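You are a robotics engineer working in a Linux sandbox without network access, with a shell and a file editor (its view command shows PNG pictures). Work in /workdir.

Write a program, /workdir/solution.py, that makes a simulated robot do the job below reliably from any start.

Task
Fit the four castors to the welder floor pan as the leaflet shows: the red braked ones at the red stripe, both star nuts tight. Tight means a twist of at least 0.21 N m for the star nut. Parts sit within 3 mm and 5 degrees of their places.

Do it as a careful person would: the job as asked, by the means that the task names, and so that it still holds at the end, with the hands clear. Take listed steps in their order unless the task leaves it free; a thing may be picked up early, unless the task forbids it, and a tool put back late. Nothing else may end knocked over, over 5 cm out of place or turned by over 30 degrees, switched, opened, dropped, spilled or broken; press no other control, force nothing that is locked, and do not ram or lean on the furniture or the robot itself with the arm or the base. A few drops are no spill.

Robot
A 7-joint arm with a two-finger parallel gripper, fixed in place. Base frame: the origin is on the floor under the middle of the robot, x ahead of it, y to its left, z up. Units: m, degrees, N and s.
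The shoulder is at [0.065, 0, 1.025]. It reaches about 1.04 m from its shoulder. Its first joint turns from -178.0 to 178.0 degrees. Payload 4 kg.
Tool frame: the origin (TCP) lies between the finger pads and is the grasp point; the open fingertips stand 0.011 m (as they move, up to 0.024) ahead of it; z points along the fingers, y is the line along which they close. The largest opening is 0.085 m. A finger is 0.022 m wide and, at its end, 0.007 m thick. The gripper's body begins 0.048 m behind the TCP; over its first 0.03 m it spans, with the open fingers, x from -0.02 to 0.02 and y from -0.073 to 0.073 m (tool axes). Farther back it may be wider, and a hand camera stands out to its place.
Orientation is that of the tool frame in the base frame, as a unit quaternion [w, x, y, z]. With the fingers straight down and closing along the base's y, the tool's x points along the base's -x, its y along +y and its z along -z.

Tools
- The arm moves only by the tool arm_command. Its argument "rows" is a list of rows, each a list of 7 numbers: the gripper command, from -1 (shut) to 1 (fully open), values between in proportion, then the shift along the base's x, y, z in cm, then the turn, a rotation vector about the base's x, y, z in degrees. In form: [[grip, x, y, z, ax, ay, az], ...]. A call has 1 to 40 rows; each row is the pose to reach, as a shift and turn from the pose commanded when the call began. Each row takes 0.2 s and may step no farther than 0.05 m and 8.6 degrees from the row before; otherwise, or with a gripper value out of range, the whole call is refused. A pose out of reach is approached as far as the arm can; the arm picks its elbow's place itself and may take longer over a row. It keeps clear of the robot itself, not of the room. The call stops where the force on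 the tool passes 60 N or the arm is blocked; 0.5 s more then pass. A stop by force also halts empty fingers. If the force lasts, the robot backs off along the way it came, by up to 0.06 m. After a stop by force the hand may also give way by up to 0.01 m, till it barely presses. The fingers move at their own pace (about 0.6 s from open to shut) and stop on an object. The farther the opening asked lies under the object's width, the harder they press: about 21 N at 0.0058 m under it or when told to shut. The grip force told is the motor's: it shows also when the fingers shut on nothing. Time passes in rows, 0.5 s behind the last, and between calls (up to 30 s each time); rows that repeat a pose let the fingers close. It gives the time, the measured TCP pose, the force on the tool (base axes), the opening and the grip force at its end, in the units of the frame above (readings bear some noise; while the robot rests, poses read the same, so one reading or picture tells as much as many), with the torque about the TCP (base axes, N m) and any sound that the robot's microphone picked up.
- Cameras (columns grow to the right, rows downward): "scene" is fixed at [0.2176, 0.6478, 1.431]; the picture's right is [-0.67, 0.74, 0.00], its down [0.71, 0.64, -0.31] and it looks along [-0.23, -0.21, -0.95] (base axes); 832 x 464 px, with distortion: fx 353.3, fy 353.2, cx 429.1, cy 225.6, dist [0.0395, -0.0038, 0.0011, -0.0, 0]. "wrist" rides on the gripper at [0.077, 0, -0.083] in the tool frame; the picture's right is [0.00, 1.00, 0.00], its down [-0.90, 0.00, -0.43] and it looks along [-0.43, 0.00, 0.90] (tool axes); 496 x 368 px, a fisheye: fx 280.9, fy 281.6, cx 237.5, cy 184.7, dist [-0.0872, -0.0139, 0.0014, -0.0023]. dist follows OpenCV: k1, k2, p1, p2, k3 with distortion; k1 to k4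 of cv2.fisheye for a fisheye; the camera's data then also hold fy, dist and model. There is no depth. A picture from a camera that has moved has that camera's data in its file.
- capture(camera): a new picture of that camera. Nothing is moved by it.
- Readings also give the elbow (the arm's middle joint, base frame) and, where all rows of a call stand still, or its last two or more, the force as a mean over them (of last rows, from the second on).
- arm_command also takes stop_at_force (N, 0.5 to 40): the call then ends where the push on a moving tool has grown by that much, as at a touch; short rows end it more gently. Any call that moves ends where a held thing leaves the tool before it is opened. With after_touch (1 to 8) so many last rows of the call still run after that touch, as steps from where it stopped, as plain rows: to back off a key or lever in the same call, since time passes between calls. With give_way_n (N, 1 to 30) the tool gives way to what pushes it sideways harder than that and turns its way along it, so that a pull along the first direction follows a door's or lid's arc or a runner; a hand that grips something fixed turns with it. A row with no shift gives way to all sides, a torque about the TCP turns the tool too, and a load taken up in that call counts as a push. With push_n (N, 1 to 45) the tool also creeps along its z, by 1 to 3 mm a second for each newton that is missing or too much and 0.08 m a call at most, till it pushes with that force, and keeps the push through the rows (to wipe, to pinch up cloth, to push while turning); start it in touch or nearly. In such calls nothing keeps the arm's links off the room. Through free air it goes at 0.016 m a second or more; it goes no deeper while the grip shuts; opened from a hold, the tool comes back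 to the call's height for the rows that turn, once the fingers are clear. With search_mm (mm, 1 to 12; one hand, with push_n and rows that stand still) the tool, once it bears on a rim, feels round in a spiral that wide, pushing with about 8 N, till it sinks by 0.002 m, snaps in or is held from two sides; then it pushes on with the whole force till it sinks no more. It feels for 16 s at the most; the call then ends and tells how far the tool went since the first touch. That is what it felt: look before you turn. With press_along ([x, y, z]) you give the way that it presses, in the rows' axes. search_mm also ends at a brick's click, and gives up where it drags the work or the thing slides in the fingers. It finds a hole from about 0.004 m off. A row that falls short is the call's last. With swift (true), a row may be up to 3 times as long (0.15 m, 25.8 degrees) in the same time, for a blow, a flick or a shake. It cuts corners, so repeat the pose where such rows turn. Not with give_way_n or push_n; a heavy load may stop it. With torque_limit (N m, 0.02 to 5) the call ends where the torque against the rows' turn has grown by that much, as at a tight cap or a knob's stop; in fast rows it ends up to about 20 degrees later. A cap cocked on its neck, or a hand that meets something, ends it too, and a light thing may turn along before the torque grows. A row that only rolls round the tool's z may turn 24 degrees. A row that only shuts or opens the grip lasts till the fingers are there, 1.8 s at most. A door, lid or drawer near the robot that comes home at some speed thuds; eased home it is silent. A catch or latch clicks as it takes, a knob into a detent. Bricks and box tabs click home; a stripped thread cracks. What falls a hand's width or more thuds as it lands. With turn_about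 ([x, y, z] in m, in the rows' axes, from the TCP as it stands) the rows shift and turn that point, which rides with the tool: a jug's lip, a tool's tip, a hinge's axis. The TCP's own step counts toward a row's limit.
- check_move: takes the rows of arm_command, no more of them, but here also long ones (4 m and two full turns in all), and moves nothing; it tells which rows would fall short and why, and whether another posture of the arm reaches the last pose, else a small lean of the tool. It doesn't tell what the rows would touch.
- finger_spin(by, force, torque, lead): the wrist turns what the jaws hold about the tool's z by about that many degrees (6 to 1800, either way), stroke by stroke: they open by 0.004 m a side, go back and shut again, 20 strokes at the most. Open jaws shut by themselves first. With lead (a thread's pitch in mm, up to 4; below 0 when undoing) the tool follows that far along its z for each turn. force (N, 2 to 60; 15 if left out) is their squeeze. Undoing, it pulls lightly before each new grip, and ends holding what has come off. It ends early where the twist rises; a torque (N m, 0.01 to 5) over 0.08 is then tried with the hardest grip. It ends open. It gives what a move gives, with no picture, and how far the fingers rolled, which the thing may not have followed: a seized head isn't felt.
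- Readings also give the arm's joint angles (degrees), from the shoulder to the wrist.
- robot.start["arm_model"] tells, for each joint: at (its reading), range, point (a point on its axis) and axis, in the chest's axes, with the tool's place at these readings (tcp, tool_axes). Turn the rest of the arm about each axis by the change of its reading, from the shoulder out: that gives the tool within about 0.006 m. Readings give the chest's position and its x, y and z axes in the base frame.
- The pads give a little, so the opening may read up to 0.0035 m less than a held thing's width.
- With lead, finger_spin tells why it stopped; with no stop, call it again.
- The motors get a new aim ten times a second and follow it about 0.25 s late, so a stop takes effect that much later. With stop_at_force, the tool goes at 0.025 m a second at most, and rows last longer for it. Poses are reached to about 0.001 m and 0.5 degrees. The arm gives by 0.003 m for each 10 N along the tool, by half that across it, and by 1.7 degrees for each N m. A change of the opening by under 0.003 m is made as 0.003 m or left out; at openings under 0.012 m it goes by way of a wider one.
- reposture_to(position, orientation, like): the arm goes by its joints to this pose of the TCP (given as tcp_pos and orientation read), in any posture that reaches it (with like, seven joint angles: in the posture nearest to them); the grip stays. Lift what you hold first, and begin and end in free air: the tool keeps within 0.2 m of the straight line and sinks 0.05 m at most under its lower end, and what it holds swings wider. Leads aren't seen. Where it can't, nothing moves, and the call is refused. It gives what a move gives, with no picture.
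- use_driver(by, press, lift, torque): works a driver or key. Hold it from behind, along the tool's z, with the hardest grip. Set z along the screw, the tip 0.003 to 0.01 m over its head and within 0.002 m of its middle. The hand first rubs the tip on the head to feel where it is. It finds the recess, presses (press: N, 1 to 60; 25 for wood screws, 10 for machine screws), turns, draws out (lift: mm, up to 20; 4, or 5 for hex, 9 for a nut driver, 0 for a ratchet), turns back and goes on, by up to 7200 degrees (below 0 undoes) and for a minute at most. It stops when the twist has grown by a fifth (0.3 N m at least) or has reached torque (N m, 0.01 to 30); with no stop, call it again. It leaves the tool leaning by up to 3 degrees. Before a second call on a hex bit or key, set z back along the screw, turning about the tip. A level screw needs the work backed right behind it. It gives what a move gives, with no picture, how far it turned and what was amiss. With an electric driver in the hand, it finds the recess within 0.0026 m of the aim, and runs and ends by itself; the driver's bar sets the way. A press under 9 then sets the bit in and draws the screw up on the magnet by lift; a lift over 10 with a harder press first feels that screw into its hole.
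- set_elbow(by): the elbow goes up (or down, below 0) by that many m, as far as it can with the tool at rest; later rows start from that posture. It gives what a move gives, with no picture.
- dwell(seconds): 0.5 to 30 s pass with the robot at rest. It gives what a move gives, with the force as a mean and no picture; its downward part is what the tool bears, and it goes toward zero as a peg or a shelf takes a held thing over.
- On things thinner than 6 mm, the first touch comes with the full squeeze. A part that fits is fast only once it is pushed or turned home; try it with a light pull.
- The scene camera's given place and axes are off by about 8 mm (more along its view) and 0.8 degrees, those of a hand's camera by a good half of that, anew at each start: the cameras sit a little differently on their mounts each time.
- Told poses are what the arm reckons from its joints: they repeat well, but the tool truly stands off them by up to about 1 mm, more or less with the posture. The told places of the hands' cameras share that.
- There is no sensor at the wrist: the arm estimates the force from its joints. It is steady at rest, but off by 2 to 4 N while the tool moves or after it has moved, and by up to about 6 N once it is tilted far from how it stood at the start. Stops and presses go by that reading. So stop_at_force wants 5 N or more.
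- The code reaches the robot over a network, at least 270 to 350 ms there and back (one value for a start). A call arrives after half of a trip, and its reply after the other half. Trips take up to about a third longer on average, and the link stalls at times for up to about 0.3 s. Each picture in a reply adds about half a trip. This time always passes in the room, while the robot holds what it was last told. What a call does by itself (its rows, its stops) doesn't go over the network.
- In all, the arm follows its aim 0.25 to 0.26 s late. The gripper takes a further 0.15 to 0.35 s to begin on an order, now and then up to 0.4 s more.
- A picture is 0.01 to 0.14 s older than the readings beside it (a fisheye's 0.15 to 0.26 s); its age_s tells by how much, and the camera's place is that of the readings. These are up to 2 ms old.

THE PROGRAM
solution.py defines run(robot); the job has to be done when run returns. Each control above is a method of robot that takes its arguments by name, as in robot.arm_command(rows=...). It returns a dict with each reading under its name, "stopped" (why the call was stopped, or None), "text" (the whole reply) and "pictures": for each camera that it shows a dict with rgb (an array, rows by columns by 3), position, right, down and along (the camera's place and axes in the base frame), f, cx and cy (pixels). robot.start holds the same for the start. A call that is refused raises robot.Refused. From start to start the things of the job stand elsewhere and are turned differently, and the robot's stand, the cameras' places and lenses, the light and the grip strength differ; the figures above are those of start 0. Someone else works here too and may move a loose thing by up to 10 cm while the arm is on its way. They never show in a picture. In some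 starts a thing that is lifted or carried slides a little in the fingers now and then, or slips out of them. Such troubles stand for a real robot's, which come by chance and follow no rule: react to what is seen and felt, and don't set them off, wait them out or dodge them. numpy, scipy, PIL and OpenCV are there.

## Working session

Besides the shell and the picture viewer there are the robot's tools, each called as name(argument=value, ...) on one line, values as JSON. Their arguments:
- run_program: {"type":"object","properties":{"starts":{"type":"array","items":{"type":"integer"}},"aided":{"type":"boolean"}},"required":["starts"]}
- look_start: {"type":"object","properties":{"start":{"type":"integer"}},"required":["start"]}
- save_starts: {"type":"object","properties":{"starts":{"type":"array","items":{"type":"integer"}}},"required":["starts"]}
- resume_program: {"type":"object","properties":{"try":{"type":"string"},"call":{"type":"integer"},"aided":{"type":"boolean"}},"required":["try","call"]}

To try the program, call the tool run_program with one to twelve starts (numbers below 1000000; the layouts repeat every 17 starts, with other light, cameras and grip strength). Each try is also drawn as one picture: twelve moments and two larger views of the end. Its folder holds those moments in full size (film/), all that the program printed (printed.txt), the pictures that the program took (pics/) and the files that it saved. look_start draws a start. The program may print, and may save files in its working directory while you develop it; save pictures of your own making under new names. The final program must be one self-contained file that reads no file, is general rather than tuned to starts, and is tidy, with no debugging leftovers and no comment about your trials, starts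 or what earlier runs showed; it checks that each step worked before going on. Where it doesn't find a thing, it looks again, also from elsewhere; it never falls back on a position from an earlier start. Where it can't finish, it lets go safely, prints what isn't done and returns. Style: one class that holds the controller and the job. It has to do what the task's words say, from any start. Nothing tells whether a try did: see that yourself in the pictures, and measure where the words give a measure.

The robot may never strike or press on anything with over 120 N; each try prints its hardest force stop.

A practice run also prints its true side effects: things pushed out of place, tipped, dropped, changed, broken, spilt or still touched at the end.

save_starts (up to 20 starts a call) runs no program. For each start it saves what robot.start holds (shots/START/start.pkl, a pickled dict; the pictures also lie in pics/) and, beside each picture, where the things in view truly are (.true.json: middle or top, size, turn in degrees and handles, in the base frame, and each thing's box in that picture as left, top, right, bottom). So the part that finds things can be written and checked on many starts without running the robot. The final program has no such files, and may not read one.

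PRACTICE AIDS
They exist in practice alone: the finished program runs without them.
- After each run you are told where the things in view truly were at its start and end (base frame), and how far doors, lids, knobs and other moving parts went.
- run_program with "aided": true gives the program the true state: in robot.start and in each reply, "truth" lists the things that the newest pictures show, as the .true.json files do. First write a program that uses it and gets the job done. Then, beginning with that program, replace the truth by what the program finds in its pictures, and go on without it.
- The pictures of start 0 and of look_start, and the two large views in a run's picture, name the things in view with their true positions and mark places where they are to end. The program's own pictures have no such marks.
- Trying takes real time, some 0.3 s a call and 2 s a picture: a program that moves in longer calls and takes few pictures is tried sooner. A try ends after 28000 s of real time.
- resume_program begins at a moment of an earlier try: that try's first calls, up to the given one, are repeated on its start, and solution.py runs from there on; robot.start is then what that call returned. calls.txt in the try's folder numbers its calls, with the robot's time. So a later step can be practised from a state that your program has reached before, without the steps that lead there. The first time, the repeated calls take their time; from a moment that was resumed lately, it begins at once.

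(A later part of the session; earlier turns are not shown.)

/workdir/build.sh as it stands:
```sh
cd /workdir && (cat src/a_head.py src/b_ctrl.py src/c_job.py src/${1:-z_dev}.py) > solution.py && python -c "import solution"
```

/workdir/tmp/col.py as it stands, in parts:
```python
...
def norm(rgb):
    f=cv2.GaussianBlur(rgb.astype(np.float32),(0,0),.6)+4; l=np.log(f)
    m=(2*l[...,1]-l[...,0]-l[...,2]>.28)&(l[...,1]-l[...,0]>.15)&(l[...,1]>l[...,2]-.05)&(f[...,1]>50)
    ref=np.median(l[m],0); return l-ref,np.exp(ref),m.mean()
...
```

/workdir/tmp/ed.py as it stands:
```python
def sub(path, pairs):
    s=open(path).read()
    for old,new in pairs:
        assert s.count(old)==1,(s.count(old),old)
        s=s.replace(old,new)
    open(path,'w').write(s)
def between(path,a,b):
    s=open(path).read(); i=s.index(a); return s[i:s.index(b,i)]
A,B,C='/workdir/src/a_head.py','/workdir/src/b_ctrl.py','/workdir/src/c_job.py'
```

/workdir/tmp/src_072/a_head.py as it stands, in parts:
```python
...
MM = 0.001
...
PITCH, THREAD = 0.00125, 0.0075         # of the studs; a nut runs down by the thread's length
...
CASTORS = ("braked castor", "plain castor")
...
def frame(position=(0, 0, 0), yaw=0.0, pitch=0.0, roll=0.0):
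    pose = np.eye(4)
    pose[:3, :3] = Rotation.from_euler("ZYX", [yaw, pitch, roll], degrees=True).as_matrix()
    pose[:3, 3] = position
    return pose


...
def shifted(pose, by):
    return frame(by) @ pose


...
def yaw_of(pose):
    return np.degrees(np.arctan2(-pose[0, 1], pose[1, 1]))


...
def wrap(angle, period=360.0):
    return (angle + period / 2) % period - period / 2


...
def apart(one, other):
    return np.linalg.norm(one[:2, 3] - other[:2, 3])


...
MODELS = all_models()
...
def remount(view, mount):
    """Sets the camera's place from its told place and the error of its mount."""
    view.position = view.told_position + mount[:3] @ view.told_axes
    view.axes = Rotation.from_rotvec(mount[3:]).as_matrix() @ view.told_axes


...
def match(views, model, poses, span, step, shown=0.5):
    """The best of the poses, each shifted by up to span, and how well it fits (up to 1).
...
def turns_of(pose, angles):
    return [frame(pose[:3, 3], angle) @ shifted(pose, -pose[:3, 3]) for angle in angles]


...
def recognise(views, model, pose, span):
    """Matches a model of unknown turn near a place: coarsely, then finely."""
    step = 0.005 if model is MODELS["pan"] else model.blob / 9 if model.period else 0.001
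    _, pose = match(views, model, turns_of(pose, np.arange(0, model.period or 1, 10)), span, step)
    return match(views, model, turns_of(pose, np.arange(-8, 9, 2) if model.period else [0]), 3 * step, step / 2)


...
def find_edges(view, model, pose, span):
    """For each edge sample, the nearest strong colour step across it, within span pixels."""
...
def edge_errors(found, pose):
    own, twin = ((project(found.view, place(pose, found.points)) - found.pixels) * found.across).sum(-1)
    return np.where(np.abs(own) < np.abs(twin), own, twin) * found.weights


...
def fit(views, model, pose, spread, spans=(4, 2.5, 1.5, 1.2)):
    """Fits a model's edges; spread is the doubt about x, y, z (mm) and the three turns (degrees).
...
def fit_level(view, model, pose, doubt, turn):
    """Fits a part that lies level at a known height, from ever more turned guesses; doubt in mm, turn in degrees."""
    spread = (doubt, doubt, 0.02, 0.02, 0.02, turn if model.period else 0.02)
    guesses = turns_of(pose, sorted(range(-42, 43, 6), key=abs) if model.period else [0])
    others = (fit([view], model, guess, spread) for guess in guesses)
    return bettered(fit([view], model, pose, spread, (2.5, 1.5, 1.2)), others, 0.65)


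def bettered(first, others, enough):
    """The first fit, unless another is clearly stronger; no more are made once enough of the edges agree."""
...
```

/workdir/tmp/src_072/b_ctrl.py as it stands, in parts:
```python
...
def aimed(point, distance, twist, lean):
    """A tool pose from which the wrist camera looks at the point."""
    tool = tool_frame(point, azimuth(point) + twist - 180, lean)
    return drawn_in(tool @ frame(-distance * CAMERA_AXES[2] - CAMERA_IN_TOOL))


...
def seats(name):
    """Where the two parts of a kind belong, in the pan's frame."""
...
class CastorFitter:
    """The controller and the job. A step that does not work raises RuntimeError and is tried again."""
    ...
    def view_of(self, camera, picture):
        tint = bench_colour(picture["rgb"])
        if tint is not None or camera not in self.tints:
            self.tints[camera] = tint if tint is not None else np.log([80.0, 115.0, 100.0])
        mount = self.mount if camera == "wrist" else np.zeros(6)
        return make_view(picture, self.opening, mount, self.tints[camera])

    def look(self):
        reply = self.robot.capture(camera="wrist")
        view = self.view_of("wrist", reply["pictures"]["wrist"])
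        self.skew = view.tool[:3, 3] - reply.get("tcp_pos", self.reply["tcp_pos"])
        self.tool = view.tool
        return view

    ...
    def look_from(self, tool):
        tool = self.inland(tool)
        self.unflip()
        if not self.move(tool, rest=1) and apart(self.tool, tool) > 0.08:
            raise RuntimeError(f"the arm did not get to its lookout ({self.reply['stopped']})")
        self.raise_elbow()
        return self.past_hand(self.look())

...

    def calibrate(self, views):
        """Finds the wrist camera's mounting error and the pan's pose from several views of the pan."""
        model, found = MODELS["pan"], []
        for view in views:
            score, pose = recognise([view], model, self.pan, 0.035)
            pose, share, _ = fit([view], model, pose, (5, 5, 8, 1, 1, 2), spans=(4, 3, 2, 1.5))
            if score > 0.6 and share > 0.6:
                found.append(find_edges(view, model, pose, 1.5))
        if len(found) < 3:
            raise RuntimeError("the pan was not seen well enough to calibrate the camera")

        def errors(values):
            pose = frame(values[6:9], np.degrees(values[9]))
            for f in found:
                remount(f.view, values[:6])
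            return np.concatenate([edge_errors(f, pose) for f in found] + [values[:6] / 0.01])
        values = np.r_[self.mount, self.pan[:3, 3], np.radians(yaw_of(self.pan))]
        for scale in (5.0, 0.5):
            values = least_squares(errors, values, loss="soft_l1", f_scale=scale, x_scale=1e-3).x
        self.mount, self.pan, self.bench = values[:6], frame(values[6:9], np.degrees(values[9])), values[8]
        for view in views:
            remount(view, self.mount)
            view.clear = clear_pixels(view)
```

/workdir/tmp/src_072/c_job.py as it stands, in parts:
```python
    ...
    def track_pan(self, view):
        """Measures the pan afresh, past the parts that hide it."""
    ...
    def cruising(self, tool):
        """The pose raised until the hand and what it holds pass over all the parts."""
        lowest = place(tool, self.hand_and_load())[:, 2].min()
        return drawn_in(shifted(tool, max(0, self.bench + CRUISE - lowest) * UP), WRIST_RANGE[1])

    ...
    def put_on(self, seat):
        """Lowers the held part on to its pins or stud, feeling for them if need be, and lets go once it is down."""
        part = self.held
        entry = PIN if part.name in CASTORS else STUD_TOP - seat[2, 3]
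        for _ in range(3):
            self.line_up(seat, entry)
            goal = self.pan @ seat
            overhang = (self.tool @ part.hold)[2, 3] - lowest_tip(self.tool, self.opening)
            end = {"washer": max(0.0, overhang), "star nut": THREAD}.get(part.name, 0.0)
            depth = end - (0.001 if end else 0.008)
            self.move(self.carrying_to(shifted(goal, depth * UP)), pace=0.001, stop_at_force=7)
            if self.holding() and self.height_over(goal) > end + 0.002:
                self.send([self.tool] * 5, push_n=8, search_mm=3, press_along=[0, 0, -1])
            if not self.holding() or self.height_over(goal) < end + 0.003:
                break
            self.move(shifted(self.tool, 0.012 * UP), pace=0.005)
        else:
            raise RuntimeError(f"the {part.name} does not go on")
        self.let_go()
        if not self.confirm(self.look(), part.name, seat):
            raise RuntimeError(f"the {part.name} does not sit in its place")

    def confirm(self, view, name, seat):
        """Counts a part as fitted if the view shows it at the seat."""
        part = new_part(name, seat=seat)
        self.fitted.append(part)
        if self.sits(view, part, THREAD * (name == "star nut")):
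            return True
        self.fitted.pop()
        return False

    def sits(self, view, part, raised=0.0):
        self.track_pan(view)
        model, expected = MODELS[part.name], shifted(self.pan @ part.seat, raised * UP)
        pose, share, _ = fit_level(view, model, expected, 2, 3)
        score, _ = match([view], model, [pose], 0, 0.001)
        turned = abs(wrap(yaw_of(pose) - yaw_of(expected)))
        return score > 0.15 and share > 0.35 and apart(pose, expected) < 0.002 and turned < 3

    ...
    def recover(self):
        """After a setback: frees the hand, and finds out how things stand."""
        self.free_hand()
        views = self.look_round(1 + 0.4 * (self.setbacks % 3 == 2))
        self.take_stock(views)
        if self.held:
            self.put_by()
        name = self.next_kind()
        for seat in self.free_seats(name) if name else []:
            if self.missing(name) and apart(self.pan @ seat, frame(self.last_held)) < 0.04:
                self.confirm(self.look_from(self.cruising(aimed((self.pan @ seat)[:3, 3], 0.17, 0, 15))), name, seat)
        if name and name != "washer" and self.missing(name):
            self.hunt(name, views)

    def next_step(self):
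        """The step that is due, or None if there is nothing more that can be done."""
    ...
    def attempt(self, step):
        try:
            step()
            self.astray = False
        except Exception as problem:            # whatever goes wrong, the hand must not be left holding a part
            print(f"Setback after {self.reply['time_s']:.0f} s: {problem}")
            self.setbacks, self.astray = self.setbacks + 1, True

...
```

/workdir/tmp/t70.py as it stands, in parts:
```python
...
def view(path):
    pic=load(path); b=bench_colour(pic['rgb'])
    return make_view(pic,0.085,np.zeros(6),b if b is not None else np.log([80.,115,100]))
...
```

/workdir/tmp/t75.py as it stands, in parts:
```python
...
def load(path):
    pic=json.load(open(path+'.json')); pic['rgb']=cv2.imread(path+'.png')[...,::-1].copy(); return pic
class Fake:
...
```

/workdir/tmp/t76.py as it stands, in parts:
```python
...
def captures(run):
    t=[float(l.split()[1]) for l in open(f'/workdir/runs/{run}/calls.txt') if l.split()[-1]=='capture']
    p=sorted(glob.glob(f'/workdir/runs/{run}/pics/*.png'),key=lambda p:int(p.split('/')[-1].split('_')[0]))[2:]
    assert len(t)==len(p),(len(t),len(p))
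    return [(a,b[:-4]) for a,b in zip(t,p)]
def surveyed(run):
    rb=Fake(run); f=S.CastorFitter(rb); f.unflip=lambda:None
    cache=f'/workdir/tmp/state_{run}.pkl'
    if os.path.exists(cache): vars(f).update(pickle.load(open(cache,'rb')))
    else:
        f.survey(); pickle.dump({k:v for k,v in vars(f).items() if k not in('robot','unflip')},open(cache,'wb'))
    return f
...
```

```bash
cd /workdir/tmp; export OMP_NUM_THREADS=1 OPENBLAS_NUM_THREADS=1; cat > e91.py <<'EOF'
from ed import *
old=between(B,"    def calibrate(self, views):","        def errors(values):\n            pose = frame(values[6:9]")
sub(B,[(old,'''    def sight_pan(self, view):
        """Fits the pan in a view of a camera that may be nearer to it, or farther from it, than it is told to be."""
        model = MODELS["pan"]
        _, pose = recognise([view], model, self.pan, 0.035)
        ray = (pose[:3, 3] - view.position) / np.linalg.norm(pose[:3, 3] - view.position)
        guesses = (turns_of(shifted(pose, far * MM * ray), (-2, 0, 2)) for far in sorted(range(-35, 36, 7), key=abs))
        roughs = (match([view], model, turns, 0.012, 0.002)[1] for turns in guesses)
        fits = (fit([view], model, rough, (5, 5, 8, 1, 1, 2), spans=(4, 3, 2, 1.5)) for rough in roughs)
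        return bettered(next(fits), fits, 0.9)

    def calibrate(self, views):
        """Finds the wrist camera's mounting error and the pan's pose from several views of the pan."""
        sights = zip(views, map(self.sight_pan, views))
        found = [find_edges(view, MODELS["pan"], pose, 1.5) for view, (pose, share, _) in sights if share > 0.8]
        if len(found) < 5:
            raise RuntimeError("the pan was not seen well enough to calibrate the camera")

''')])
EOF
python e91.py; cd ..; sh build.sh z_final; cd tmp; cat > t94.py <<'EOF'
from t76 import *
import time
np.set_printoptions(precision=1,suppress=True,linewidth=200)
part,amp,pat=int(sys.argv[1]),float(sys.argv[2]),sys.argv[3]
rng=np.random.default_rng(part)
for name in sorted(glob.glob(f'cal/{pat}.pkl'))[part::2]:
    names,pan=pickle.load(open(name,'rb')); f=S.CastorFitter(Fake('072_start261')); f.pan=pan
    d=amp*rng.uniform(-1,1,6)*[0.008,0.008,0.018,0.02,0.02,0.02]
    views=[]
    for p in names:
        pic=load(p); pic['f']=pic['f']; v=f.view_of('wrist',pic); S.remount(v,d); v.told_position,v.told_axes=v.position,v.axes; views.append(v)
    shares=[]; orig=f.sight_pan
    def sp(v):
        r=orig(v); shares.append(r[1]); return r
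    f.sight_pan=sp; t=time.time()
    try: f.calibrate(views); err=''
    except RuntimeError as e: err='FAIL '+str(e)
    ag=[]
    for v in views:
        e=S.find_edges(v,S.MODELS['pan'],f.pan,1.5); ag.append(np.sqrt(np.median((S.edge_errors(e,f.pan)/e.weights)**2)))
    print(name[4:-4],'bench%.1f'%((f.bench-0.73)*1000),(f.mount[:3]+d[:3])*1000,'sh',' '.join('%.0f'%(100*s) for s in shares),'| res',' '.join('%.0f'%(100*s) for s in ag),'%.0fs'%(time.time()-t),err,flush=True)
EOF
time (python t94.py 0 0 '072*' > o0.txt & python t94.py 1 0 '072*' > o1.txt; wait); sort o0.txt o1.txt
```

```text
072_start259 bench1.1 [ 0.2  0.2 -5.5] sh 100 100 99 100 99 100 99 98 | res 13 18 17 15 12 10 11 13 9s 
072_start260 bench0.3 [ 6.7  6.4 -5.3] sh 97 99 100 98 99 99 99 98 | res 22 19 14 18 20 17 14 16 8s 
072_start261 bench0.2 [ -0.6  -1.3 -15.9] sh 99 100 100 99 95 100 99 96 | res 24 19 9 20 13 10 28 27 13s 
072_start262 bench0.7 [-1.8  1.4 -3.6] sh 98 98 98 99 97 97 94 96 | res 19 20 11 14 17 12 23 19 9s 
072_start263 bench0.3 [ 3.5 -4.2  5. ] sh 100 100 99 99 100 100 90 98 | res 15 11 14 17 17 12 15 19 9s 
072_start264 bench-0.4 [-0.  -1.2  5.2] sh 99 100 100 99 99 100 99 96 | res 11 19 15 18 19 21 21 23 10s 
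072_start265 bench0.8 [ -2.3   0.1 -12.9] sh 99 99 99 99 99 99 99 98 | res 11 17 11 17 14 12 13 14 9s 
072_start266 bench0.2 [ 5.2 -2.3 -9.7] sh 99 99 99 98 98 97 98 94 | res 14 16 18 13 11 12 18 16 10s 
072_start267 bench-0.2 [-3.6  0.5 -6.7] sh 99 99 99 99 99 99 96 99 | res 23 12 10 11 17 11 22 23 10s 
072_start268 bench0.3 [6.9 3.  6.9] sh 99 100 100 100 99 100 99 98 | res 12 17 9 19 16 13 22 20 10s 
072_start269 bench0.1 [ 0.2 -0.1  3.5] sh 99 99 100 99 100 99 98 99 | res 14 14 24 46 21 12 29 18 9s 
072_start270 bench0.4 [1.9 0.2 3.1] sh 100 100 100 100 99 100 99 99 | res 12 15 8 14 13 12 13 24 11s 
real	1m6.258s
user	2m3.618s
sys	0m1.907s
```

```bash
cd /workdir/tmp; export OMP_NUM_THREADS=1 OPENBLAS_NUM_THREADS=1; time (python t94.py 0 1 '0[346]*' > o0.txt & python t94.py 1 1 '0[346]*' > o1.txt; wait); sort o0.txt o1.txt | sed 's/_start/_/' | cut -c1-130
```

```text
037_200 bench-0.6 [ 1.8 -1.8  2.7] sh 100 100 100 100 99 100 100 97 | res 13 12 9 17 13 11 17 11 16s 
037_201 bench-0.0 [ 0.9  0.2 -7.5] sh 100 99 100 97 100 100 99 99 | res 9 30 10 20 11 10 17 17 10s 
037_202 bench-0.1 [ 1.8 -7.5 -1.4] sh 98 99 99 99 99 98 98 97 | res 20 12 8 19 12 14 15 15 9s 
037_203 bench-0.3 [ 4.1  1.  -3.7] sh 99 98 99 98 99 99 98 99 | res 27 24 13 20 19 11 22 31 10s 
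037_204 bench0.7 [ 0.2 -0.3 -1.7] sh 99 99 100 100 99 100 99 98 | res 15 14 10 13 11 12 11 16 9s 
037_205 bench0.1 [ 1.8 -4.5 -9.6] sh 99 100 99 99 99 100 100 97 | res 12 18 12 16 15 11 16 29 10s 
037_206 bench-0.1 [ -3.3  -0.7 -15.5] sh 98 99 99 95 99 100 99 98 | res 14 18 8 13 14 19 14 12 9s 
037_207 bench-0.3 [ -1.6   1.6 -12. ] sh 99 90 100 98 99 99 100 100 | res 28 15 13 15 20 23 16 19 17s 
037_208 bench1.0 [ 1.5  4.8 -6.2] sh 100 99 99 98 98 91 97 95 | res 16 19 9 9 14 15 12 16 17s 
037_209 bench-0.4 [ 4.6 -1.4  6.3] sh 100 98 100 100 100 99 98 99 | res 18 19 12 21 14 15 20 10 9s 
037_210 bench-0.3 [-0.2 -2.2  4.3] sh 99 100 100 100 99 100 99 98 | res 10 11 9 21 16 9 15 12 14s 
037_211 bench0.3 [ 3.  -0.5 -0.6] sh 100 99 100 100 99 99 95 95 | res 17 15 10 17 15 12 14 20 9s 
038_212 bench-0.2 [  8.1  -2.9 -10. ] sh 98 99 97 58 99 92 91 97 | res 14 15 19 23 16 13 15 15 18s 
038_213 bench-0.0 [-0.8  2.2  6.2] sh 97 100 100 100 100 100 100 97 | res 10 15 11 18 17 11 16 19 10s 
038_214 bench-0.4 [ 4.  -1.9  3.9] sh 100 98 100 100 98 100 99 99 | res 14 11 9 13 12 14 19 23 11s 
038_215 bench-0.3 [3.9 0.7 0.8] sh 99 98 99 99 99 98 98 97 | res 10 12 9 14 11 10 16 16 11s 
038_216 bench-1.0 [ 1.9 -1.3 -3.8] sh 99 100 99 100 99 99 94 98 | res 11 10 12 12 11 16 21 12 12s 
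038_217 bench0.2 [1.4 1.8 9.1] sh 100 100 100 99 99 100 100 97 | res 20 18 9 19 18 17 17 8 9s 
038_218 bench-0.0 [ 3.9 -2.1  0.7] sh 100 99 100 100 99 100 99 99 | res 20 20 15 20 18 12 16 18 9s 
038_219 bench0.4 [2.  0.3 1.6] sh 99 100 100 100 99 100 99 92 | res 11 14 9 25 16 9 17 20 12s 
038_220 bench1.0 [4.3 2.5 6.5] sh 100 98 100 99 100 99 99 99 | res 9 17 18 23 17 10 12 17 16s 
038_221 bench-0.4 [ 2.8 -4.   6.6] sh 100 99 100 100 98 100 99 97 | res 18 17 10 14 11 13 13 12 10s 
038_222 bench-0.0 [-2.8  0.7  2.4] sh 99 100 100 99 99 100 99 96 | res 20 19 14 16 13 10 17 35 10s 
038_223 bench0.2 [-3.6 -0.4  4.4] sh 99 100 100 100 99 99 99 96 | res 14 16 12 14 10 11 16 12 9s 
039_224 bench-0.7 [ 0.  -1.3 -5.2] sh 99 100 100 98 99 100 99 99 | res 25 16 13 15 16 11 13 14 8s 
039_225 bench0.2 [ 1.7 -3.1  7.7] sh 100 100 100 100 99 100 99 99 | res 11 17 11 15 17 11 22 18 9s 
039_226 bench0.2 [ 4.7 -1.6  2.3] sh 100 98 100 99 99 99 99 98 | res 15 27 17 14 11 19 19 10 9s 
039_227 bench-0.4 [ 3.2  0.8 -1.1] sh 99 100 100 100 99 100 99 96 | res 13 17 10 17 18 18 15 18 10s 
039_228 bench0.3 [4.  0.1 4.1] sh 100 100 100 100 99 99 98 99 | res 13 17 11 18 11 12 16 12 11s 
039_229 bench-0.3 [ 0.1 -3.4 -4.9] sh 100 99 100 100 100 100 99 99 | res 21 15 10 20 14 18 21 19 14s 
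039_230 bench0.6 [ 1.  -1.3 -4.6] sh 98 100 100 100 100 100 100 95 | res 11 15 11 19 15 13 11 20 19s 
039_231 bench0.7 [1.5 2.  5.5] sh 100 99 100 99 99 99 98 95 | res 18 13 13 13 16 10 18 21 12s 
039_232 bench-0.3 [-2.7 -4.3  3.4] sh 100 97 100 100 100 99 99 99 | res 17 18 18 28 21 12 18 25 13s 
039_233 bench-0.4 [-0.9 -2.9  0.1] sh 100 99 99 100 100 99 91 99 | res 14 13 18 17 12 9 18 21 11s 
039_234 bench0.1 [-0.5 -0.3  2.1] sh 100 100 100 100 99 100 99 97 | res 14 15 10 19 16 11 12 22 14s 
039_235 bench-0.2 [ 6.2 -2.  -0.9] sh 100 98 100 98 98 99 99 99 | res 11 13 18 14 20 15 11 24 13s 
047_236 bench0.8 [-2.7  0.6  2.4] sh 99 100 100 99 99 100 99 95 | res 13 17 10 19 16 22 12 12 9s 
047_237 bench-0.1 [-3.6  5.8 -1.3] sh 98 97 99 98 98 98 98 98 | res 12 12 18 14 12 11 16 15 12s 
047_238 bench-0.5 [-0.1 -1.  -8.1] sh 99 95 90 99 99 100 99 96 | res 14 11 8 17 12 10 14 14 19s 
047_239 bench0.9 [ 4.7 -3.1  6. ] sh 98 99 99 98 100 99 99 97 | res 12 12 14 14 12 11 14 17 15s 
047_241 bench-0.4 [ 4.  -0.3 -2.9] sh 98 99 100 99 98 100 99 99 | res 10 14 12 16 13 11 13 15 17s 
047_242 bench0.5 [0.8 0.1 0.9] sh 99 100 99 99 99 99 98 97 | res 10 12 11 13 12 14 18 20 10s 
047_243 bench0.6 [ 2.3 -1.7 -4.2] sh 100 99 100 100 100 99 98 99 | res 15 17 9 19 18 12 22 12 10s 
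047_244 bench0.5 [ 0.6 -4.3 -7.2] sh 99 100 100 100 100 100 99 97 | res 15 11 15 21 11 9 11 14 9s 
047_245 bench0.2 [-1.4  4.5  4.2] sh 100 99 99 99 98 99 98 96 | res 17 33 14 19 22 12 12 8 12s 
047_246 bench0.7 [ 1.2 -3.1  4.6] sh 100 100 100 99 100 100 99 99 | res 10 18 21 19 17 12 15 18 9s 
047_247 bench0.8 [  3.8   0.5 -17.2] sh 94 99 99 98 100 100 99 97 | res 9 9 15 11 12 10 13 22 18s 
064_240 bench-0.9 [-0.4 -4.3  4.1] sh 99 100 94 100 100 100 99 98 | res 10 12 9 24 14 11 13 12 17s 
064_248 bench0.6 [ 2.7  0.7 -3.2] sh 95 100 95 100 98 99 99 97 | res 18 15 14 21 15 23 17 17 14s 
064_249 bench0.3 [ 3.5 -3.5  2.9] sh 100 99 100 100 99 99 98 99 | res 13 20 11 15 13 11 14 8 13s 
064_250 bench0.1 [1.7 1.  2.4] sh 100 100 100 100 99 100 92 99 | res 12 19 13 17 13 13 20 14 14s 
064_251 bench0.4 [-2.4 -2.8 -0.7] sh 100 100 100 100 99 100 100 95 | res 22 15 10 20 14 17 14 10 11s 
064_252 bench0.0 [ 0.9 -1.9 -7. ] sh 99 99 99 99 99 99 98 98 | res 17 12 17 9 12 13 16 18 13s 
064_253 bench0.3 [-4.3 -0.6  1.8] sh 99 100 100 100 99 100 99 98 | res 11 14 8 16 12 11 14 18 13s 
064_254 bench-0.2 [6.4 3.6 4.4] sh 100 99 100 98 100 99 99 99 | res 14 16 12 18 20 17 17 23 8s 
064_255 bench0.4 [-1.7  1.4 -3. ] sh 99 100 100 100 99 100 99 97 | res 17 12 9 23 18 12 12 13 9s 
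064_256 bench0.4 [-2.4  4.5  1.9] sh 99 100 100 99 99 100 99 99 | res 10 14 14 15 12 10 11 20 9s 
064_257 bench-0.3 [ 2.7 -1.  -0.7] sh 100 99 100 100 99 100 99 95 | res 9 16 8 14 14 10 16 14 10s 
064_258 bench0.6 [-6.8 -3.  -0.4] sh 99 99 100 98 98 97 99 98 | res 11 18 7 10 22 12 12 13 8s 
real	6m34.645s
user	11m58.847s
sys	0m2.355s
```

```bash
cd /workdir/tmp; export OMP_NUM_THREADS=1 OPENBLAS_NUM_THREADS=1; cat > e92.py <<'EOF'
from ed import *
sub(B,[('''        self.mount, self.pan, self.bench = values[:6], frame(values[6:9], np.degrees(values[9])), values[8]
''','''        pan = frame(values[6:9], np.degrees(values[9]))
        if max(np.median(np.abs(edge_errors(f, pan))) for f in found) > 1:
            raise RuntimeError("the views of the pan disagree")
        self.mount, self.pan, self.bench = values[:6], pan, values[8]
''')])
EOF
python e92.py; cd ..; sh build.sh z_final; cd tmp; rm state_072_start261.pkl; cat > t95.py <<'EOF'
from t76 import *
np.set_printoptions(precision=4,suppress=True,linewidth=160)
run='072_start261'; f=surveyed(run)
print('pan',f.pan[:3,3],S.yaw_of(f.pan))
for p in f.loose: print(p.name,p.pose[:3,3],round(S.yaw_of(p.pose),1))
for t,p in captures(run):
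    if 'wrist' in p and (130<t<134 or 213<t<274 or 350<t<440):
        f.opening=0.048; v=f.view_of('wrist',load(p))
        name='braked castor' if t<300 else 'plain castor'
        out=[]
        ok=f.track_pan(v)
        for seat in S.seats(name):
            model=S.MODELS[name]; exp=f.pan@seat
            pose,share,_=S.fit_level(v,model,exp,2,3); score,_=S.match([v],model,[pose],0,0.001)
            p3,sh3,_=S.fit([v],model,exp,(2,2,4,0.02,0.02,3))
            out.append('%s score %.2f share %.2f apart %.1f turn %.1f | z %.1f sh %.2f'%(score>0.15 and share>0.35 and S.apart(pose,exp)<0.002,score,share,1000*S.apart(pose,exp),S.wrap(S.yaw_of(pose)-S.yaw_of(exp)),1000*(p3[2,3]-exp[2,3]),sh3))
        print(round(t),ok,' || '.join(out))
EOF
python t95.py
```

```text
pan [0.3637 0.4768 0.7302] 132.44444821561092
braked castor [0.502  0.297  0.7302] -166.0
braked castor [0.215  0.625  0.7302] 174.0
plain castor [0.291  0.767  0.7302] 100.0
plain castor [0.628  0.363  0.7302] 158.0
clamp bar [0.1862 0.4526 0.7302] 146.0
clamp bar [0.3838 0.2338 0.7302] 10.0
washer rest [0.24   0.3517 0.7302] 136.0
star nut [0.3255 0.2955 0.7302] -0.0
star nut [0.1425 0.4035 0.7302] -0.0
washer [0.219  0.3727 0.7452] -0.0
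washer [0.26   0.3317 0.7452] -0.0
133 True False score 0.10 share 0.24 apart 1.4 turn 0.2 | z 0.1 sh 0.24 || True score 0.50 share 0.80 apart 0.1 turn 0.6 | z -0.1 sh 0.75
214 True False score 0.36 share 0.53 apart 2.2 turn 0.4 | z 5.6 sh 0.93 || True score 0.43 share 0.82 apart 0.1 turn 0.3 | z 0.5 sh 0.82
226 True False score 0.40 share 0.75 apart 2.2 turn 0.4 | z 5.0 sh 0.97 || True score 0.36 share 0.84 apart 0.3 turn 0.4 | z 0.6 sh 0.85
229 True False score 0.49 share 0.78 apart 3.3 turn 1.7 | z 4.8 sh 0.90 || True score 0.42 share 0.57 apart 0.5 turn -0.7 | z 0.6 sh 0.58
233 True True score 0.19 share 0.78 apart 0.6 turn -1.8 | z 2.7 sh 0.40 || True score 0.52 share 0.77 apart 1.5 turn 0.3 | z 0.3 sh 0.77
240 True False score 0.42 share 0.76 apart 2.1 turn 0.6 | z 4.7 sh 0.90 || True score 0.49 share 0.87 apart 0.2 turn 0.3 | z 1.5 sh 0.86
245 True True score 0.45 share 0.69 apart 1.4 turn 0.8 | z 4.2 sh 0.86 || False score 0.07 share 0.61 apart 0.3 turn 0.6 | z -0.2 sh 0.64
249 True False score 0.48 share 0.68 apart 4.3 turn 1.7 | z 6.6 sh 0.94 || True score 0.45 share 0.72 apart 0.5 turn 0.9 | z 1.4 sh 0.69
253 True False score 0.52 share 0.82 apart 3.7 turn 1.4 | z 3.3 sh 0.81 || False score 0.47 share 0.82 apart 2.4 turn -0.0 | z 2.6 sh 0.83
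273 True True score 0.40 share 0.54 apart 1.8 turn 0.4 | z -1.4 sh 0.53 || True score 0.36 share 0.92 apart 0.2 turn 0.3 | z 0.1 sh 0.93
351 True False score -0.05 share 0.23 apart 1.1 turn -0.1 | z -0.5 sh 0.24 || False score 0.54 share 0.29 apart 1.8 turn -0.6 | z -0.1 sh 0.33
360 True False score -0.23 share 0.15 apart 1.1 turn 0.4 | z 0.5 sh 0.13 || True score 0.46 share 0.43 apart 0.9 turn 0.3 | z -0.7 sh 0.45
363 True False score 0.00 share 0.00 apart 0.0 turn 0.0 | z 0.0 sh 0.00 || False score 0.56 share 0.31 apart 1.9 turn -1.2 | z 3.0 sh 0.45
367 True False score -0.23 share 0.15 apart 1.0 turn 0.2 | z -0.5 sh 0.16 || False score 0.74 share 0.79 apart 4.7 turn 0.0 | z 4.0 sh 0.83
374 True False score -0.25 share 0.22 apart 1.4 turn 0.7 | z 1.9 sh 0.16 || False score 0.53 share 0.50 apart 2.5 turn -1.0 | z 3.3 sh 0.48
378 True False score -0.24 share 0.19 apart 1.0 turn 1.0 | z 0.5 sh 0.17 || False score 0.74 share 0.56 apart 6.6 turn 1.2 | z 0.6 sh 0.51
382 True False score -0.13 share 0.40 apart 3.3 turn 0.2 | z 1.8 sh 0.38 || False score 0.64 share 0.70 apart 2.2 turn -0.8 | z 3.8 sh 0.58
387 True False score -0.25 share 0.22 apart 1.7 turn 0.1 | z 1.3 sh 0.19 || False score 0.78 share 0.80 apart 3.1 turn -0.1 | z 0.5 sh 0.77
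420 True False score -0.30 share 0.21 apart 1.2 turn 0.2 | z -0.8 sh 0.21 || True score 0.46 share 0.39 apart 0.3 turn 0.2 | z 0.5 sh 0.37
430 False False score 0.00 share 0.00 apart 0.0 turn 0.0 | z 0.0 sh 0.00 || False score 0.00 share 0.00 apart 0.0 turn 0.0 | z 0.0 sh 0.00
```

```bash
cd /workdir; grep -h "Setback" runs/{037,038,039,047,064,072}_*/printed.txt | sed 's/Setback after [0-9]* s: //; s/(stopped in row [0-9]*:/(/' | sort | uniq -c | sort -rn; grep -l "does not sit\|does not go on\|not where it was" runs/{037,038,039,047,064,072}_*/printed.txt; sed -n 36,43p src/b_ctrl.py
```

```text
     34 the arm did not get through ( the held thing left the tool; the commanded pose is now the measured one)
     31 no washer can be reached
     14 row 1 steps farther than a row can; nothing moved
     14 no washer was found
     10 no clamp bar was found
      7 the plain castor cannot be reached
      6 the fingers missed the plain castor
      6 the fingers missed the braked castor
      4 the clamp bar is not where it was
      4 the clamp bar does not sit in its place
      4 the clamp bar could not be lifted ( the held thing left the tool; the commanded pose is now the measured one)
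      3 the washer does not go on
      3 the fingers missed the clamp bar
      3 no plain castor was found
      2 the star nut is not where it was
      2 the fingers missed the star nut
      2 the fingers met something on the way to the braked castor
      2 the braked castor left the fingers
      2 the braked castor does not sit in its place
      1 the washer left the fingers
      1 the washer does not sit in its place
      1 the plain castor left the fingers
      1 the plain castor does not sit in its place
      1 the plain castor could not be lifted ( the held thing left the tool; the commanded pose is now the measured one)
      1 the fingers missed the washer
      1 the arm did not get through (None)
      1 no braked castor was found
runs/037_start203/printed.txt
runs/037_start210/printed.txt
runs/038_start215/printed.txt
runs/039_start231/printed.txt
runs/047_start238/printed.txt
runs/047_start242/printed.txt
runs/047_start244/printed.txt
runs/064_start257/printed.txt
runs/064_start258/printed.txt
runs/072_start261/printed.txt


def aimed(point, distance, twist, lean):
    """A tool pose from which the wrist camera looks at the point."""
    tool = tool_frame(point, azimuth(point) + twist - 180, lean)
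    return drawn_in(tool @ frame(-distance * CAMERA_AXES[2] - CAMERA_IN_TOOL))
```

```bash
cd /workdir/tmp; export OMP_NUM_THREADS=1 OPENBLAS_NUM_THREADS=1; cat > e93.py <<'EOF'
from ed import *
sub(C,[('''        if not self.confirm(self.look(), part.name, seat):
''','''        if not self.confirm([self.look()], part.name, seat):
'''),
('''    def confirm(self, view, name, seat):
        """Counts a part as fitted if the view shows it at the seat."""
''','''    def confirm(self, views, name, seat):
        """Counts a part as fitted if all the views show it at the seat."""
'''),
('''        if self.sits(view, part, THREAD * (name == "star nut")):
''','''        if all(self.sits(view, part, THREAD * (name == "star nut")) for view in views):
'''),
('''                self.confirm(self.look_from(self.cruising(aimed((self.pan @ seat)[:3, 3], 0.17, 0, 15))), name, seat)
''','''                self.confirm(self.seat_views(name, seat), name, seat)
'''),
('''    def sits(self, view, part, raised=0.0):
''','''    def seat_views(self, name, seat):
        """Close views of a seat; it takes two sides to tell a castor that stands on top of its pins."""
        sides = ((0.2, 70, 0), (0.2, -70, 0)) if name in CASTORS else ((0.17, 0, 15),)
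        return [self.look_from(self.cruising(aimed((self.pan @ seat)[:3, 3], *side))) for side in sides]

    def sits(self, view, part, raised=0.0):
''')])
EOF
python e93.py; cd ..; cat > src/z_test.py <<'EOF'


def run(robot):
    f = CastorFitter(robot)
    def report(name, seat, tag):
        part = next(p for p in f.fitted if apart(p.seat, seat) < 0.01)
        out = []
        for v in f.seat_views(name, seat):
            ok = f.sits(v, part); model = MODELS[name]; exp = f.pan @ seat
            pose, share, _ = fit_level(v, model, exp, 2, 3); score, _ = match([v], model, [pose], 0, 0.001)
            out.append("%s sc%.2f sh%.2f d%.1f t%.1f" % (ok, score, share, 1000 * apart(pose, exp), wrap(yaw_of(pose) - yaw_of(exp))))
        print(tag, name[:5], " | ".join(out), flush=True)
    for _ in range(30):
        if len(f.fitted) >= 4:
            break
        f.attempt(f.next_step())
    print("bench", round(f.bench, 4))
    for part in list(f.fitted):
        try:
            report(part.name, part.seat, "S")
        except Exception as e:
            print("error", e)
EOF
sh build.sh z_test; python -c "import solution"; awk 'length>120' src/[abc]_*.py
```

```text
(no output)
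```

run_program(starts=[261,264,266,269])

```text
start 261: the program ran to its end; ended at 375 s after 189 calls; force stops 0; side effects: none; picture: runs/073_start261/film.png
truly, at the start (base frame, m): welder floor pan middle [0.364, 0.478, 0.756], turned 132.0 degrees; braked castor middle [0.503, 0.299, 0.732], turned -166.0 degrees; braked castor middle [0.216, 0.626, 0.732], turned 174.0 degrees; clamp bar middle [0.187, 0.454, 0.739], turned 56.0 degrees; wide washer middle [0.22, 0.374, 0.746], turned -45.0 degrees; plain castor middle [0.29, 0.769, 0.732], turned 98.0 degrees; plain castor middle [0.629, 0.364, 0.732], turned 155.0 degrees; clamp bar middle [0.384, 0.235, 0.739], turned -80.0 degrees; wide washer middle [0.261, 0.333, 0.746], turned -45.0 degrees; star nut middle [0.142, 0.405, 0.736], turned -27.0 degrees; star nut middle [0.326, 0.297, 0.736], turned 37.0 degrees; washer rest middle [0.24, 0.354, 0.737], turned -45.0 degrees; braked castor wheel middle [0.202, 0.628, 0.771], turned to -0.0 degrees (shut 0.0, open 360.0); braked castor fork middle [0.211, 0.627, 0.752], turned to 0.0 degrees (shut 0.0, open 360.0); braked castor pedal middle [0.181, 0.63, 0.742], turned to -0.0 degrees (shut 0.0, open 24.0); braked castor wheel middle [0.489, 0.295, 0.771], turned to -0.0 degrees (shut 0.0, open 360.0)
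truly, at the end (base frame, m): welder floor pan middle [0.364, 0.478, 0.756], turned 132.0 degrees; braked castor middle [0.376, 0.368, 0.752], turned -137.0 degrees; braked castor middle [0.473, 0.457, 0.752], turned 43.0 degrees; clamp bar middle [0.187, 0.454, 0.739], turned 56.0 degrees; wide washer middle [0.22, 0.374, 0.746], turned -45.0 degrees; plain castor middle [0.352, 0.589, 0.752], turned 42.0 degrees; plain castor middle [0.254, 0.5, 0.752], turned -138.0 degrees; clamp bar middle [0.384, 0.235, 0.739], turned -80.0 degrees; wide washer middle [0.261, 0.333, 0.746], turned -45.0 degrees; star nut middle [0.142, 0.405, 0.736], turned -27.0 degrees; star nut middle [0.326, 0.297, 0.736], turned 37.0 degrees; plain castor wheel middle [0.363, 0.599, 0.791], turned to -0.1 degrees (shut 0.0, open 360.0); plain castor fork middle [0.356, 0.593, 0.772], turned to -0.1 degrees (shut 0.0, open 360.0); plain castor wheel middle [0.244, 0.491, 0.791], turned to -0.0 degrees (shut 0.0, open 360.0); plain castor fork middle [0.25, 0.497, 0.772], turned to 0.1 degrees (shut 0.0, open 360.0); braked castor wheel middle [0.484, 0.466, 0.791], turned to 0.1 degrees (shut 0.0, open 360.0)
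truly, parts that move: braked castor wheel turns from 0 (shut) to 360 (open) degrees: -0 at the start, -0 to -0 on the way, -0 at the end; braked castor fork turns from 0 (shut) to 360 (open) degrees: 0 at the start, -0.2 to 0.6 on the way, 0.6 at the end; braked castor pedal turns from 0 (shut) to 24 (open) degrees: -0 at the start, -0 to -0 on the way, -0 at the end; braked castor wheel turns from 0 (shut) to 360 (open) degrees: -0 at the start, -0 to -0 on the way, -0 at the end; braked castor wheel turns from 0 (shut) to 360 (open) degrees: -0 at the start, -0.1 to 0.1 on the way, 0.1 at the end; plain castor wheel turns from 0 (shut) to 360 (open) degrees: -0 at the start, -0 to -0 on the way, 0 at the end; plain castor fork turns from 0 (shut) to 360 (open) degrees: 0 at the start, -0.3 to 0.1 on the way, -0.3 at the end; braked castor wheel turns from 0 (shut) to 360 (open) degrees: -0.1 at the start, -0.1 to -0.1 on the way, -0.1 at the end
bench 0.7304
S brake True sc0.54 sh0.69 d0.3 t0.6 | True sc0.47 sh0.80 d0.2 t-0.1
S brake True sc0.56 sh0.72 d1.1 t0.3 | True sc0.48 sh0.78 d0.7 t0.2
S plain True sc0.80 sh0.57 d0.4 t-0.4 | True sc0.79 sh0.77 d0.4 t-0.1
S plain True sc0.75 sh0.71 d0.8 t0.3 | True sc0.70 sh0.65 d0.9 t-0.6

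start 264: the program ran to its end; ended at 458 s after 223 calls; force stops 0; side effects: none; picture: runs/073_start264/film.png
truly, at the start (base frame, m): welder floor pan middle [0.415, 0.612, 0.756], turned -53.0 degrees; braked castor middle [0.46, 0.349, 0.732], turned -17.0 degrees; braked castor middle [0.211, 0.704, 0.732], turned 137.0 degrees; clamp bar middle [0.078, 0.683, 0.739], turned 81.0 degrees; wide washer middle [0.245, 0.483, 0.746], turned -61.0 degrees; plain castor middle [0.226, 0.808, 0.732], turned -53.0 degrees; plain castor middle [0.666, 0.46, 0.732], turned 49.0 degrees; clamp bar middle [0.587, 0.416, 0.739], turned 25.0 degrees; wide washer middle [0.273, 0.432, 0.746], turned -61.0 degrees; star nut middle [0.212, 0.606, 0.736], turned -143.0 degrees; star nut middle [0.354, 0.407, 0.736], turned -23.0 degrees; washer rest middle [0.259, 0.458, 0.737], turned -61.0 degrees; brass outlet guide middle [0.052, 0.77, 0.746], turned 45.0 degrees; braked castor wheel middle [0.201, 0.714, 0.771], turned to -0.0 degrees (shut 0.0, open 360.0); braked castor fork middle [0.207, 0.707, 0.752], turned to 0.0 degrees (shut 0.0, open 360.0); braked castor pedal middle [0.186, 0.727, 0.742], turned to -0.0 degrees (shut 0.0, open 24.0)
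truly, at the end (base frame, m): welder floor pan middle [0.412, 0.612, 0.756], turned -54.0 degrees; braked castor middle [0.306, 0.645, 0.752], turned -144.0 degrees; braked castor middle [0.412, 0.723, 0.752], turned 36.0 degrees; clamp bar middle [0.078, 0.683, 0.739], turned 81.0 degrees; wide washer middle [0.245, 0.483, 0.746], turned -61.0 degrees; plain castor middle [0.412, 0.5, 0.752], turned -144.0 degrees; plain castor middle [0.519, 0.578, 0.752], turned 36.0 degrees; clamp bar middle [0.587, 0.416, 0.739], turned 25.0 degrees; wide washer middle [0.273, 0.432, 0.746], turned -61.0 degrees; star nut middle [0.212, 0.606, 0.736], turned -143.0 degrees; star nut middle [0.354, 0.407, 0.736], turned -23.0 degrees; plain castor wheel middle [0.4, 0.492, 0.791], turned to -0.3 degrees (shut 0.0, open 360.0); plain castor fork middle [0.407, 0.497, 0.772], turned to -2.2 degrees (shut 0.0, open 360.0); plain castor wheel middle [0.53, 0.586, 0.791], turned to 0.1 degrees (shut 0.0, open 360.0); plain castor fork middle [0.523, 0.581, 0.772], turned to 0.4 degrees (shut 0.0, open 360.0); braked castor wheel middle [0.295, 0.637, 0.791], turned to 0.7 degrees (shut 0.0, open 360.0)
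truly, parts that move: braked castor wheel turns from 0 (shut) to 360 (open) degrees: -0 at the start, -0.4 to 0.7 on the way, 0.7 at the end; braked castor fork turns from 0 (shut) to 360 (open) degrees: 0 at the start, -0.5 to 0.7 on the way, 0.3 at the end; braked castor pedal turns from 0 (shut) to 24 (open) degrees: -0 at the start, -0 to -0 on the way, -0 at the end; braked castor wheel turns from 0 (shut) to 360 (open) degrees: -0 at the start, -0 to -0 on the way, -0 at the end; braked castor fork turns from 0 (shut) to 360 (open) degrees: 0 at the start, 0 to 0 on the way, 0 at the end; braked castor wheel turns from 0 (shut) to 360 (open) degrees: -0 at the start, -0 to -0 on the way, -0 at the end; braked castor fork turns from 0 (shut) to 360 (open) degrees: 0 at the start, 0 to 0 on the way, 0 at the end; plain castor wheel turns from 0 (shut) to 360 (open) degrees: -0 at the start, -0.3 to -0 on the way, -0.3 at the end
bench 0.7297
S brake True sc0.49 sh0.73 d0.7 t-1.3 | True sc0.51 sh0.84 d0.2 t0.1
S brake True sc0.37 sh0.71 d0.3 t-1.0 | True sc0.46 sh0.85 d0.3 t-0.1
S plain True sc0.77 sh0.66 d0.1 t0.0 | True sc0.66 sh0.74 d0.3 t-0.0
S plain True sc0.81 sh0.60 d0.6 t-0.2 | True sc0.77 sh0.72 d0.2 t0.1

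start 266: the program ran to its end; ended at 453 s after 225 calls; force stops 0; side effects: none; picture: runs/073_start266/film.png
truly, at the start (base frame, m): welder floor pan middle [0.353, 0.523, 0.756], turned -144.0 degrees; braked castor middle [0.504, 0.402, 0.732], turned 16.0 degrees; braked castor middle [0.099, 0.597, 0.732], turned -177.0 degrees; clamp bar middle [0.088, 0.446, 0.739], turned 50.0 degrees; wide washer middle [0.225, 0.358, 0.746], turned -44.0 degrees; plain castor middle [0.239, 0.739, 0.732], turned 178.0 degrees; plain castor middle [0.573, 0.507, 0.732], turned 24.0 degrees; clamp bar middle [0.566, 0.271, 0.739], turned 156.0 degrees; wide washer middle [0.267, 0.318, 0.746], turned -44.0 degrees; star nut middle [0.138, 0.381, 0.736], turned 165.0 degrees; star nut middle [0.431, 0.303, 0.736], turned 100.0 degrees; braked castor wheel middle [0.517, 0.406, 0.771], turned to -0.0 degrees (shut 0.0, open 360.0); braked castor fork middle [0.508, 0.403, 0.752], turned to 0.0 degrees (shut 0.0, open 360.0); braked castor pedal middle [0.537, 0.412, 0.742], turned to -0.0 degrees (shut 0.0, open 24.0); washer rest middle [0.246, 0.338, 0.737], turned -44.0 degrees; plain castor wheel middle [0.586, 0.513, 0.771], turned to -0.0 degrees (shut 0.0, open 360.0)
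truly, at the end (base frame, m): welder floor pan middle [0.353, 0.523, 0.756], turned -144.0 degrees; braked castor middle [0.387, 0.629, 0.752], turned 126.0 degrees; braked castor middle [0.465, 0.522, 0.752], turned -54.0 degrees; clamp bar middle [0.088, 0.446, 0.739], turned 50.0 degrees; wide washer middle [0.225, 0.358, 0.746], turned -44.0 degrees; plain castor middle [0.319, 0.417, 0.752], turned -54.0 degrees; plain castor middle [0.242, 0.524, 0.752], turned 126.0 degrees; clamp bar middle [0.566, 0.271, 0.739], turned 156.0 degrees; wide washer middle [0.267, 0.318, 0.746], turned -44.0 degrees; star nut middle [0.138, 0.381, 0.736], turned 165.0 degrees; star nut middle [0.431, 0.303, 0.736], turned 100.0 degrees; plain castor wheel middle [0.328, 0.406, 0.791], turned to -67.1 degrees (shut 0.0, open 360.0); plain castor fork middle [0.322, 0.413, 0.772], turned to -0.7 degrees (shut 0.0, open 360.0); washer rest middle [0.246, 0.338, 0.737], turned -44.0 degrees; plain castor wheel middle [0.234, 0.535, 0.791], turned to 0.4 degrees (shut 0.0, open 360.0); plain castor fork middle [0.239, 0.528, 0.772], turned to -0.6 degrees (shut 0.0, open 360.0)
truly, parts that move: braked castor wheel turns from 0 (shut) to 360 (open) degrees: -0 at the start, -0 to 0.5 on the way, 0.5 at the end; braked castor fork turns from 0 (shut) to 360 (open) degrees: 0 at the start, -1.1 to 0.2 on the way, -1.1 at the end; braked castor pedal turns from 0 (shut) to 24 (open) degrees: -0 at the start, -0 to -0 on the way, -0 at the end; plain castor wheel turns from 0 (shut) to 360 (open) degrees: -0 at the start, -0.2 to 21 on the way, 0.4 at the end; plain castor wheel turns from 0 (shut) to 360 (open) degrees: -0 at the start, -0 to -0 on the way, -0 at the end; plain castor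 wheel turns from 0 (shut) to 360 (open) degrees: -0 at the start, -0 to -0 on the way, -0 at the end; plain castor fork turns from 0 (shut) to 360 (open) degrees: 0 at the start, -0.7 to 0.4 on the way, -0.6 at the end; braked castor wheel turns from 0 (shut) to 360 (open) degrees: -0 at the start, -0 to 0.1 on the way, 0.1 at the end
bench 0.7304
S brake True sc0.51 sh0.75 d0.4 t0.3 | True sc0.36 sh0.79 d0.8 t0.6
S brake True sc0.38 sh0.69 d0.6 t-0.1 | True sc0.44 sh0.80 d0.2 t0.2
S plain True sc0.70 sh0.63 d0.5 t0.2 | True sc0.73 sh0.62 d0.5 t0.1
S plain True sc0.74 sh0.65 d0.0 t0.0 | True sc0.67 sh0.81 d0.3 t0.5

start 269: the program ran to its end; ended at 504 s after 234 calls; force stops 0; side effects: none; picture: runs/073_start269/film.png
truly, at the start (base frame, m): welder floor pan middle [0.318, 0.459, 0.756], turned 47.0 degrees; braked castor middle [0.381, 0.278, 0.732], turned -49.0 degrees; braked castor middle [0.099, 0.533, 0.732], turned -77.0 degrees; clamp bar middle [0.175, 0.702, 0.739], turned 59.0 degrees; wide washer middle [0.203, 0.317, 0.746], turned -49.0 degrees; plain castor middle [0.176, 0.59, 0.732], turned 29.0 degrees; plain castor middle [0.498, 0.203, 0.732], turned 21.0 degrees; clamp bar middle [0.507, 0.338, 0.739], turned 140.0 degrees; wide washer middle [0.241, 0.273, 0.746], turned -49.0 degrees; star nut middle [0.131, 0.391, 0.736], turned 145.0 degrees; star nut middle [0.303, 0.23, 0.736], turned 77.0 degrees; braked castor wheel middle [0.102, 0.519, 0.771], turned to -0.0 degrees (shut 0.0, open 360.0); braked castor fork middle [0.1, 0.528, 0.752], turned to 0.0 degrees (shut 0.0, open 360.0); braked castor pedal middle [0.106, 0.5, 0.742], turned to -0.0 degrees (shut 0.0, open 24.0); plain castor wheel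 middle [0.188, 0.597, 0.771], turned to -0.0 degrees (shut 0.0, open 360.0); plain castor fork middle [0.18, 0.593, 0.752], turned to 0.0 degrees (shut 0.0, open 360.0)
truly, at the end (base frame, m): welder floor pan middle [0.317, 0.457, 0.756], turned 46.0 degrees; braked castor middle [0.208, 0.437, 0.752], turned 136.0 degrees; braked castor middle [0.303, 0.347, 0.752], turned -44.0 degrees; clamp bar middle [0.175, 0.702, 0.739], turned 59.0 degrees; wide washer middle [0.203, 0.317, 0.746], turned -49.0 degrees; plain castor middle [0.427, 0.477, 0.752], turned -44.0 degrees; plain castor middle [0.332, 0.568, 0.752], turned 136.0 degrees; clamp bar middle [0.507, 0.338, 0.739], turned 140.0 degrees; wide washer middle [0.241, 0.273, 0.746], turned -49.0 degrees; star nut middle [0.131, 0.391, 0.736], turned 145.0 degrees; star nut middle [0.303, 0.23, 0.736], turned 77.0 degrees; plain castor wheel middle [0.437, 0.467, 0.791], turned to -0.1 degrees (shut 0.0, open 360.0); plain castor fork middle [0.431, 0.474, 0.772], turned to -0.7 degrees (shut 0.0, open 360.0); plain castor fork middle [0.328, 0.571, 0.772], turned to 0.2 degrees (shut 0.0, open 360.0); plain castor wheel middle [0.322, 0.577, 0.791], turned to 0.2 degrees (shut 0.0, open 360.0); braked castor wheel middle [0.313, 0.337, 0.791], turned to 0.9 degrees (shut 0.0, open 360.0)
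truly, parts that move: braked castor wheel turns from 0 (shut) to 360 (open) degrees: -0 at the start, -1.3 to 0.9 on the way, 0.9 at the end; braked castor fork turns from 0 (shut) to 360 (open) degrees: 0 at the start, -0.2 to 0.6 on the way, 0.6 at the end; braked castor pedal turns from 0 (shut) to 24 (open) degrees: -0 at the start, -0 to -0 on the way, -0 at the end; plain castor wheel turns from 0 (shut) to 360 (open) degrees: -0 at the start, -0.1 to 0.2 on the way, 0.2 at the end; plain castor fork turns from 0 (shut) to 360 (open) degrees: 0 at the start, -0.7 to 0.7 on the way, 0.2 at the end; braked castor wheel turns from 0 (shut) to 360 (open) degrees: -0 at the start, -0 to -0 on the way, 0 at the end; braked castor wheel turns from 0 (shut) to 360 (open) degrees: -0 at the start, -0 to -0 on the way, -0 at the end; braked castor wheel turns from 0 (shut) to 360 (open) degrees: 0.6 at the start, 0.6 to 0.6 on the way, 0.6 at the end
Setback after 295 s: the plain castor left the fingers
bench 0.7297
S brake True sc0.51 sh0.73 d0.2 t-0.3 | True sc0.35 sh0.81 d0.4 t0.1
S brake True sc0.34 sh0.67 d0.9 t-0.2 | True sc0.47 sh0.81 d0.2 t0.2
S plain True sc0.59 sh0.69 d0.6 t0.1 | True sc0.68 sh0.74 d0.9 t-1.0
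S plain True sc0.71 sh0.62 d0.6 t0.2 | True sc0.56 sh0.70 d0.3 t0.1
```

```bash
cd /workdir; sh build.sh z_final; python -c "import solution"; awk 'length>120' solution.py; tail -4 solution.py; cp solution.py tmp/sol_074.py; rm -rf tmp/src_074; cp -r src tmp/src_074
```

```text
def run(robot):
    CastorFitter(robot).work()
```

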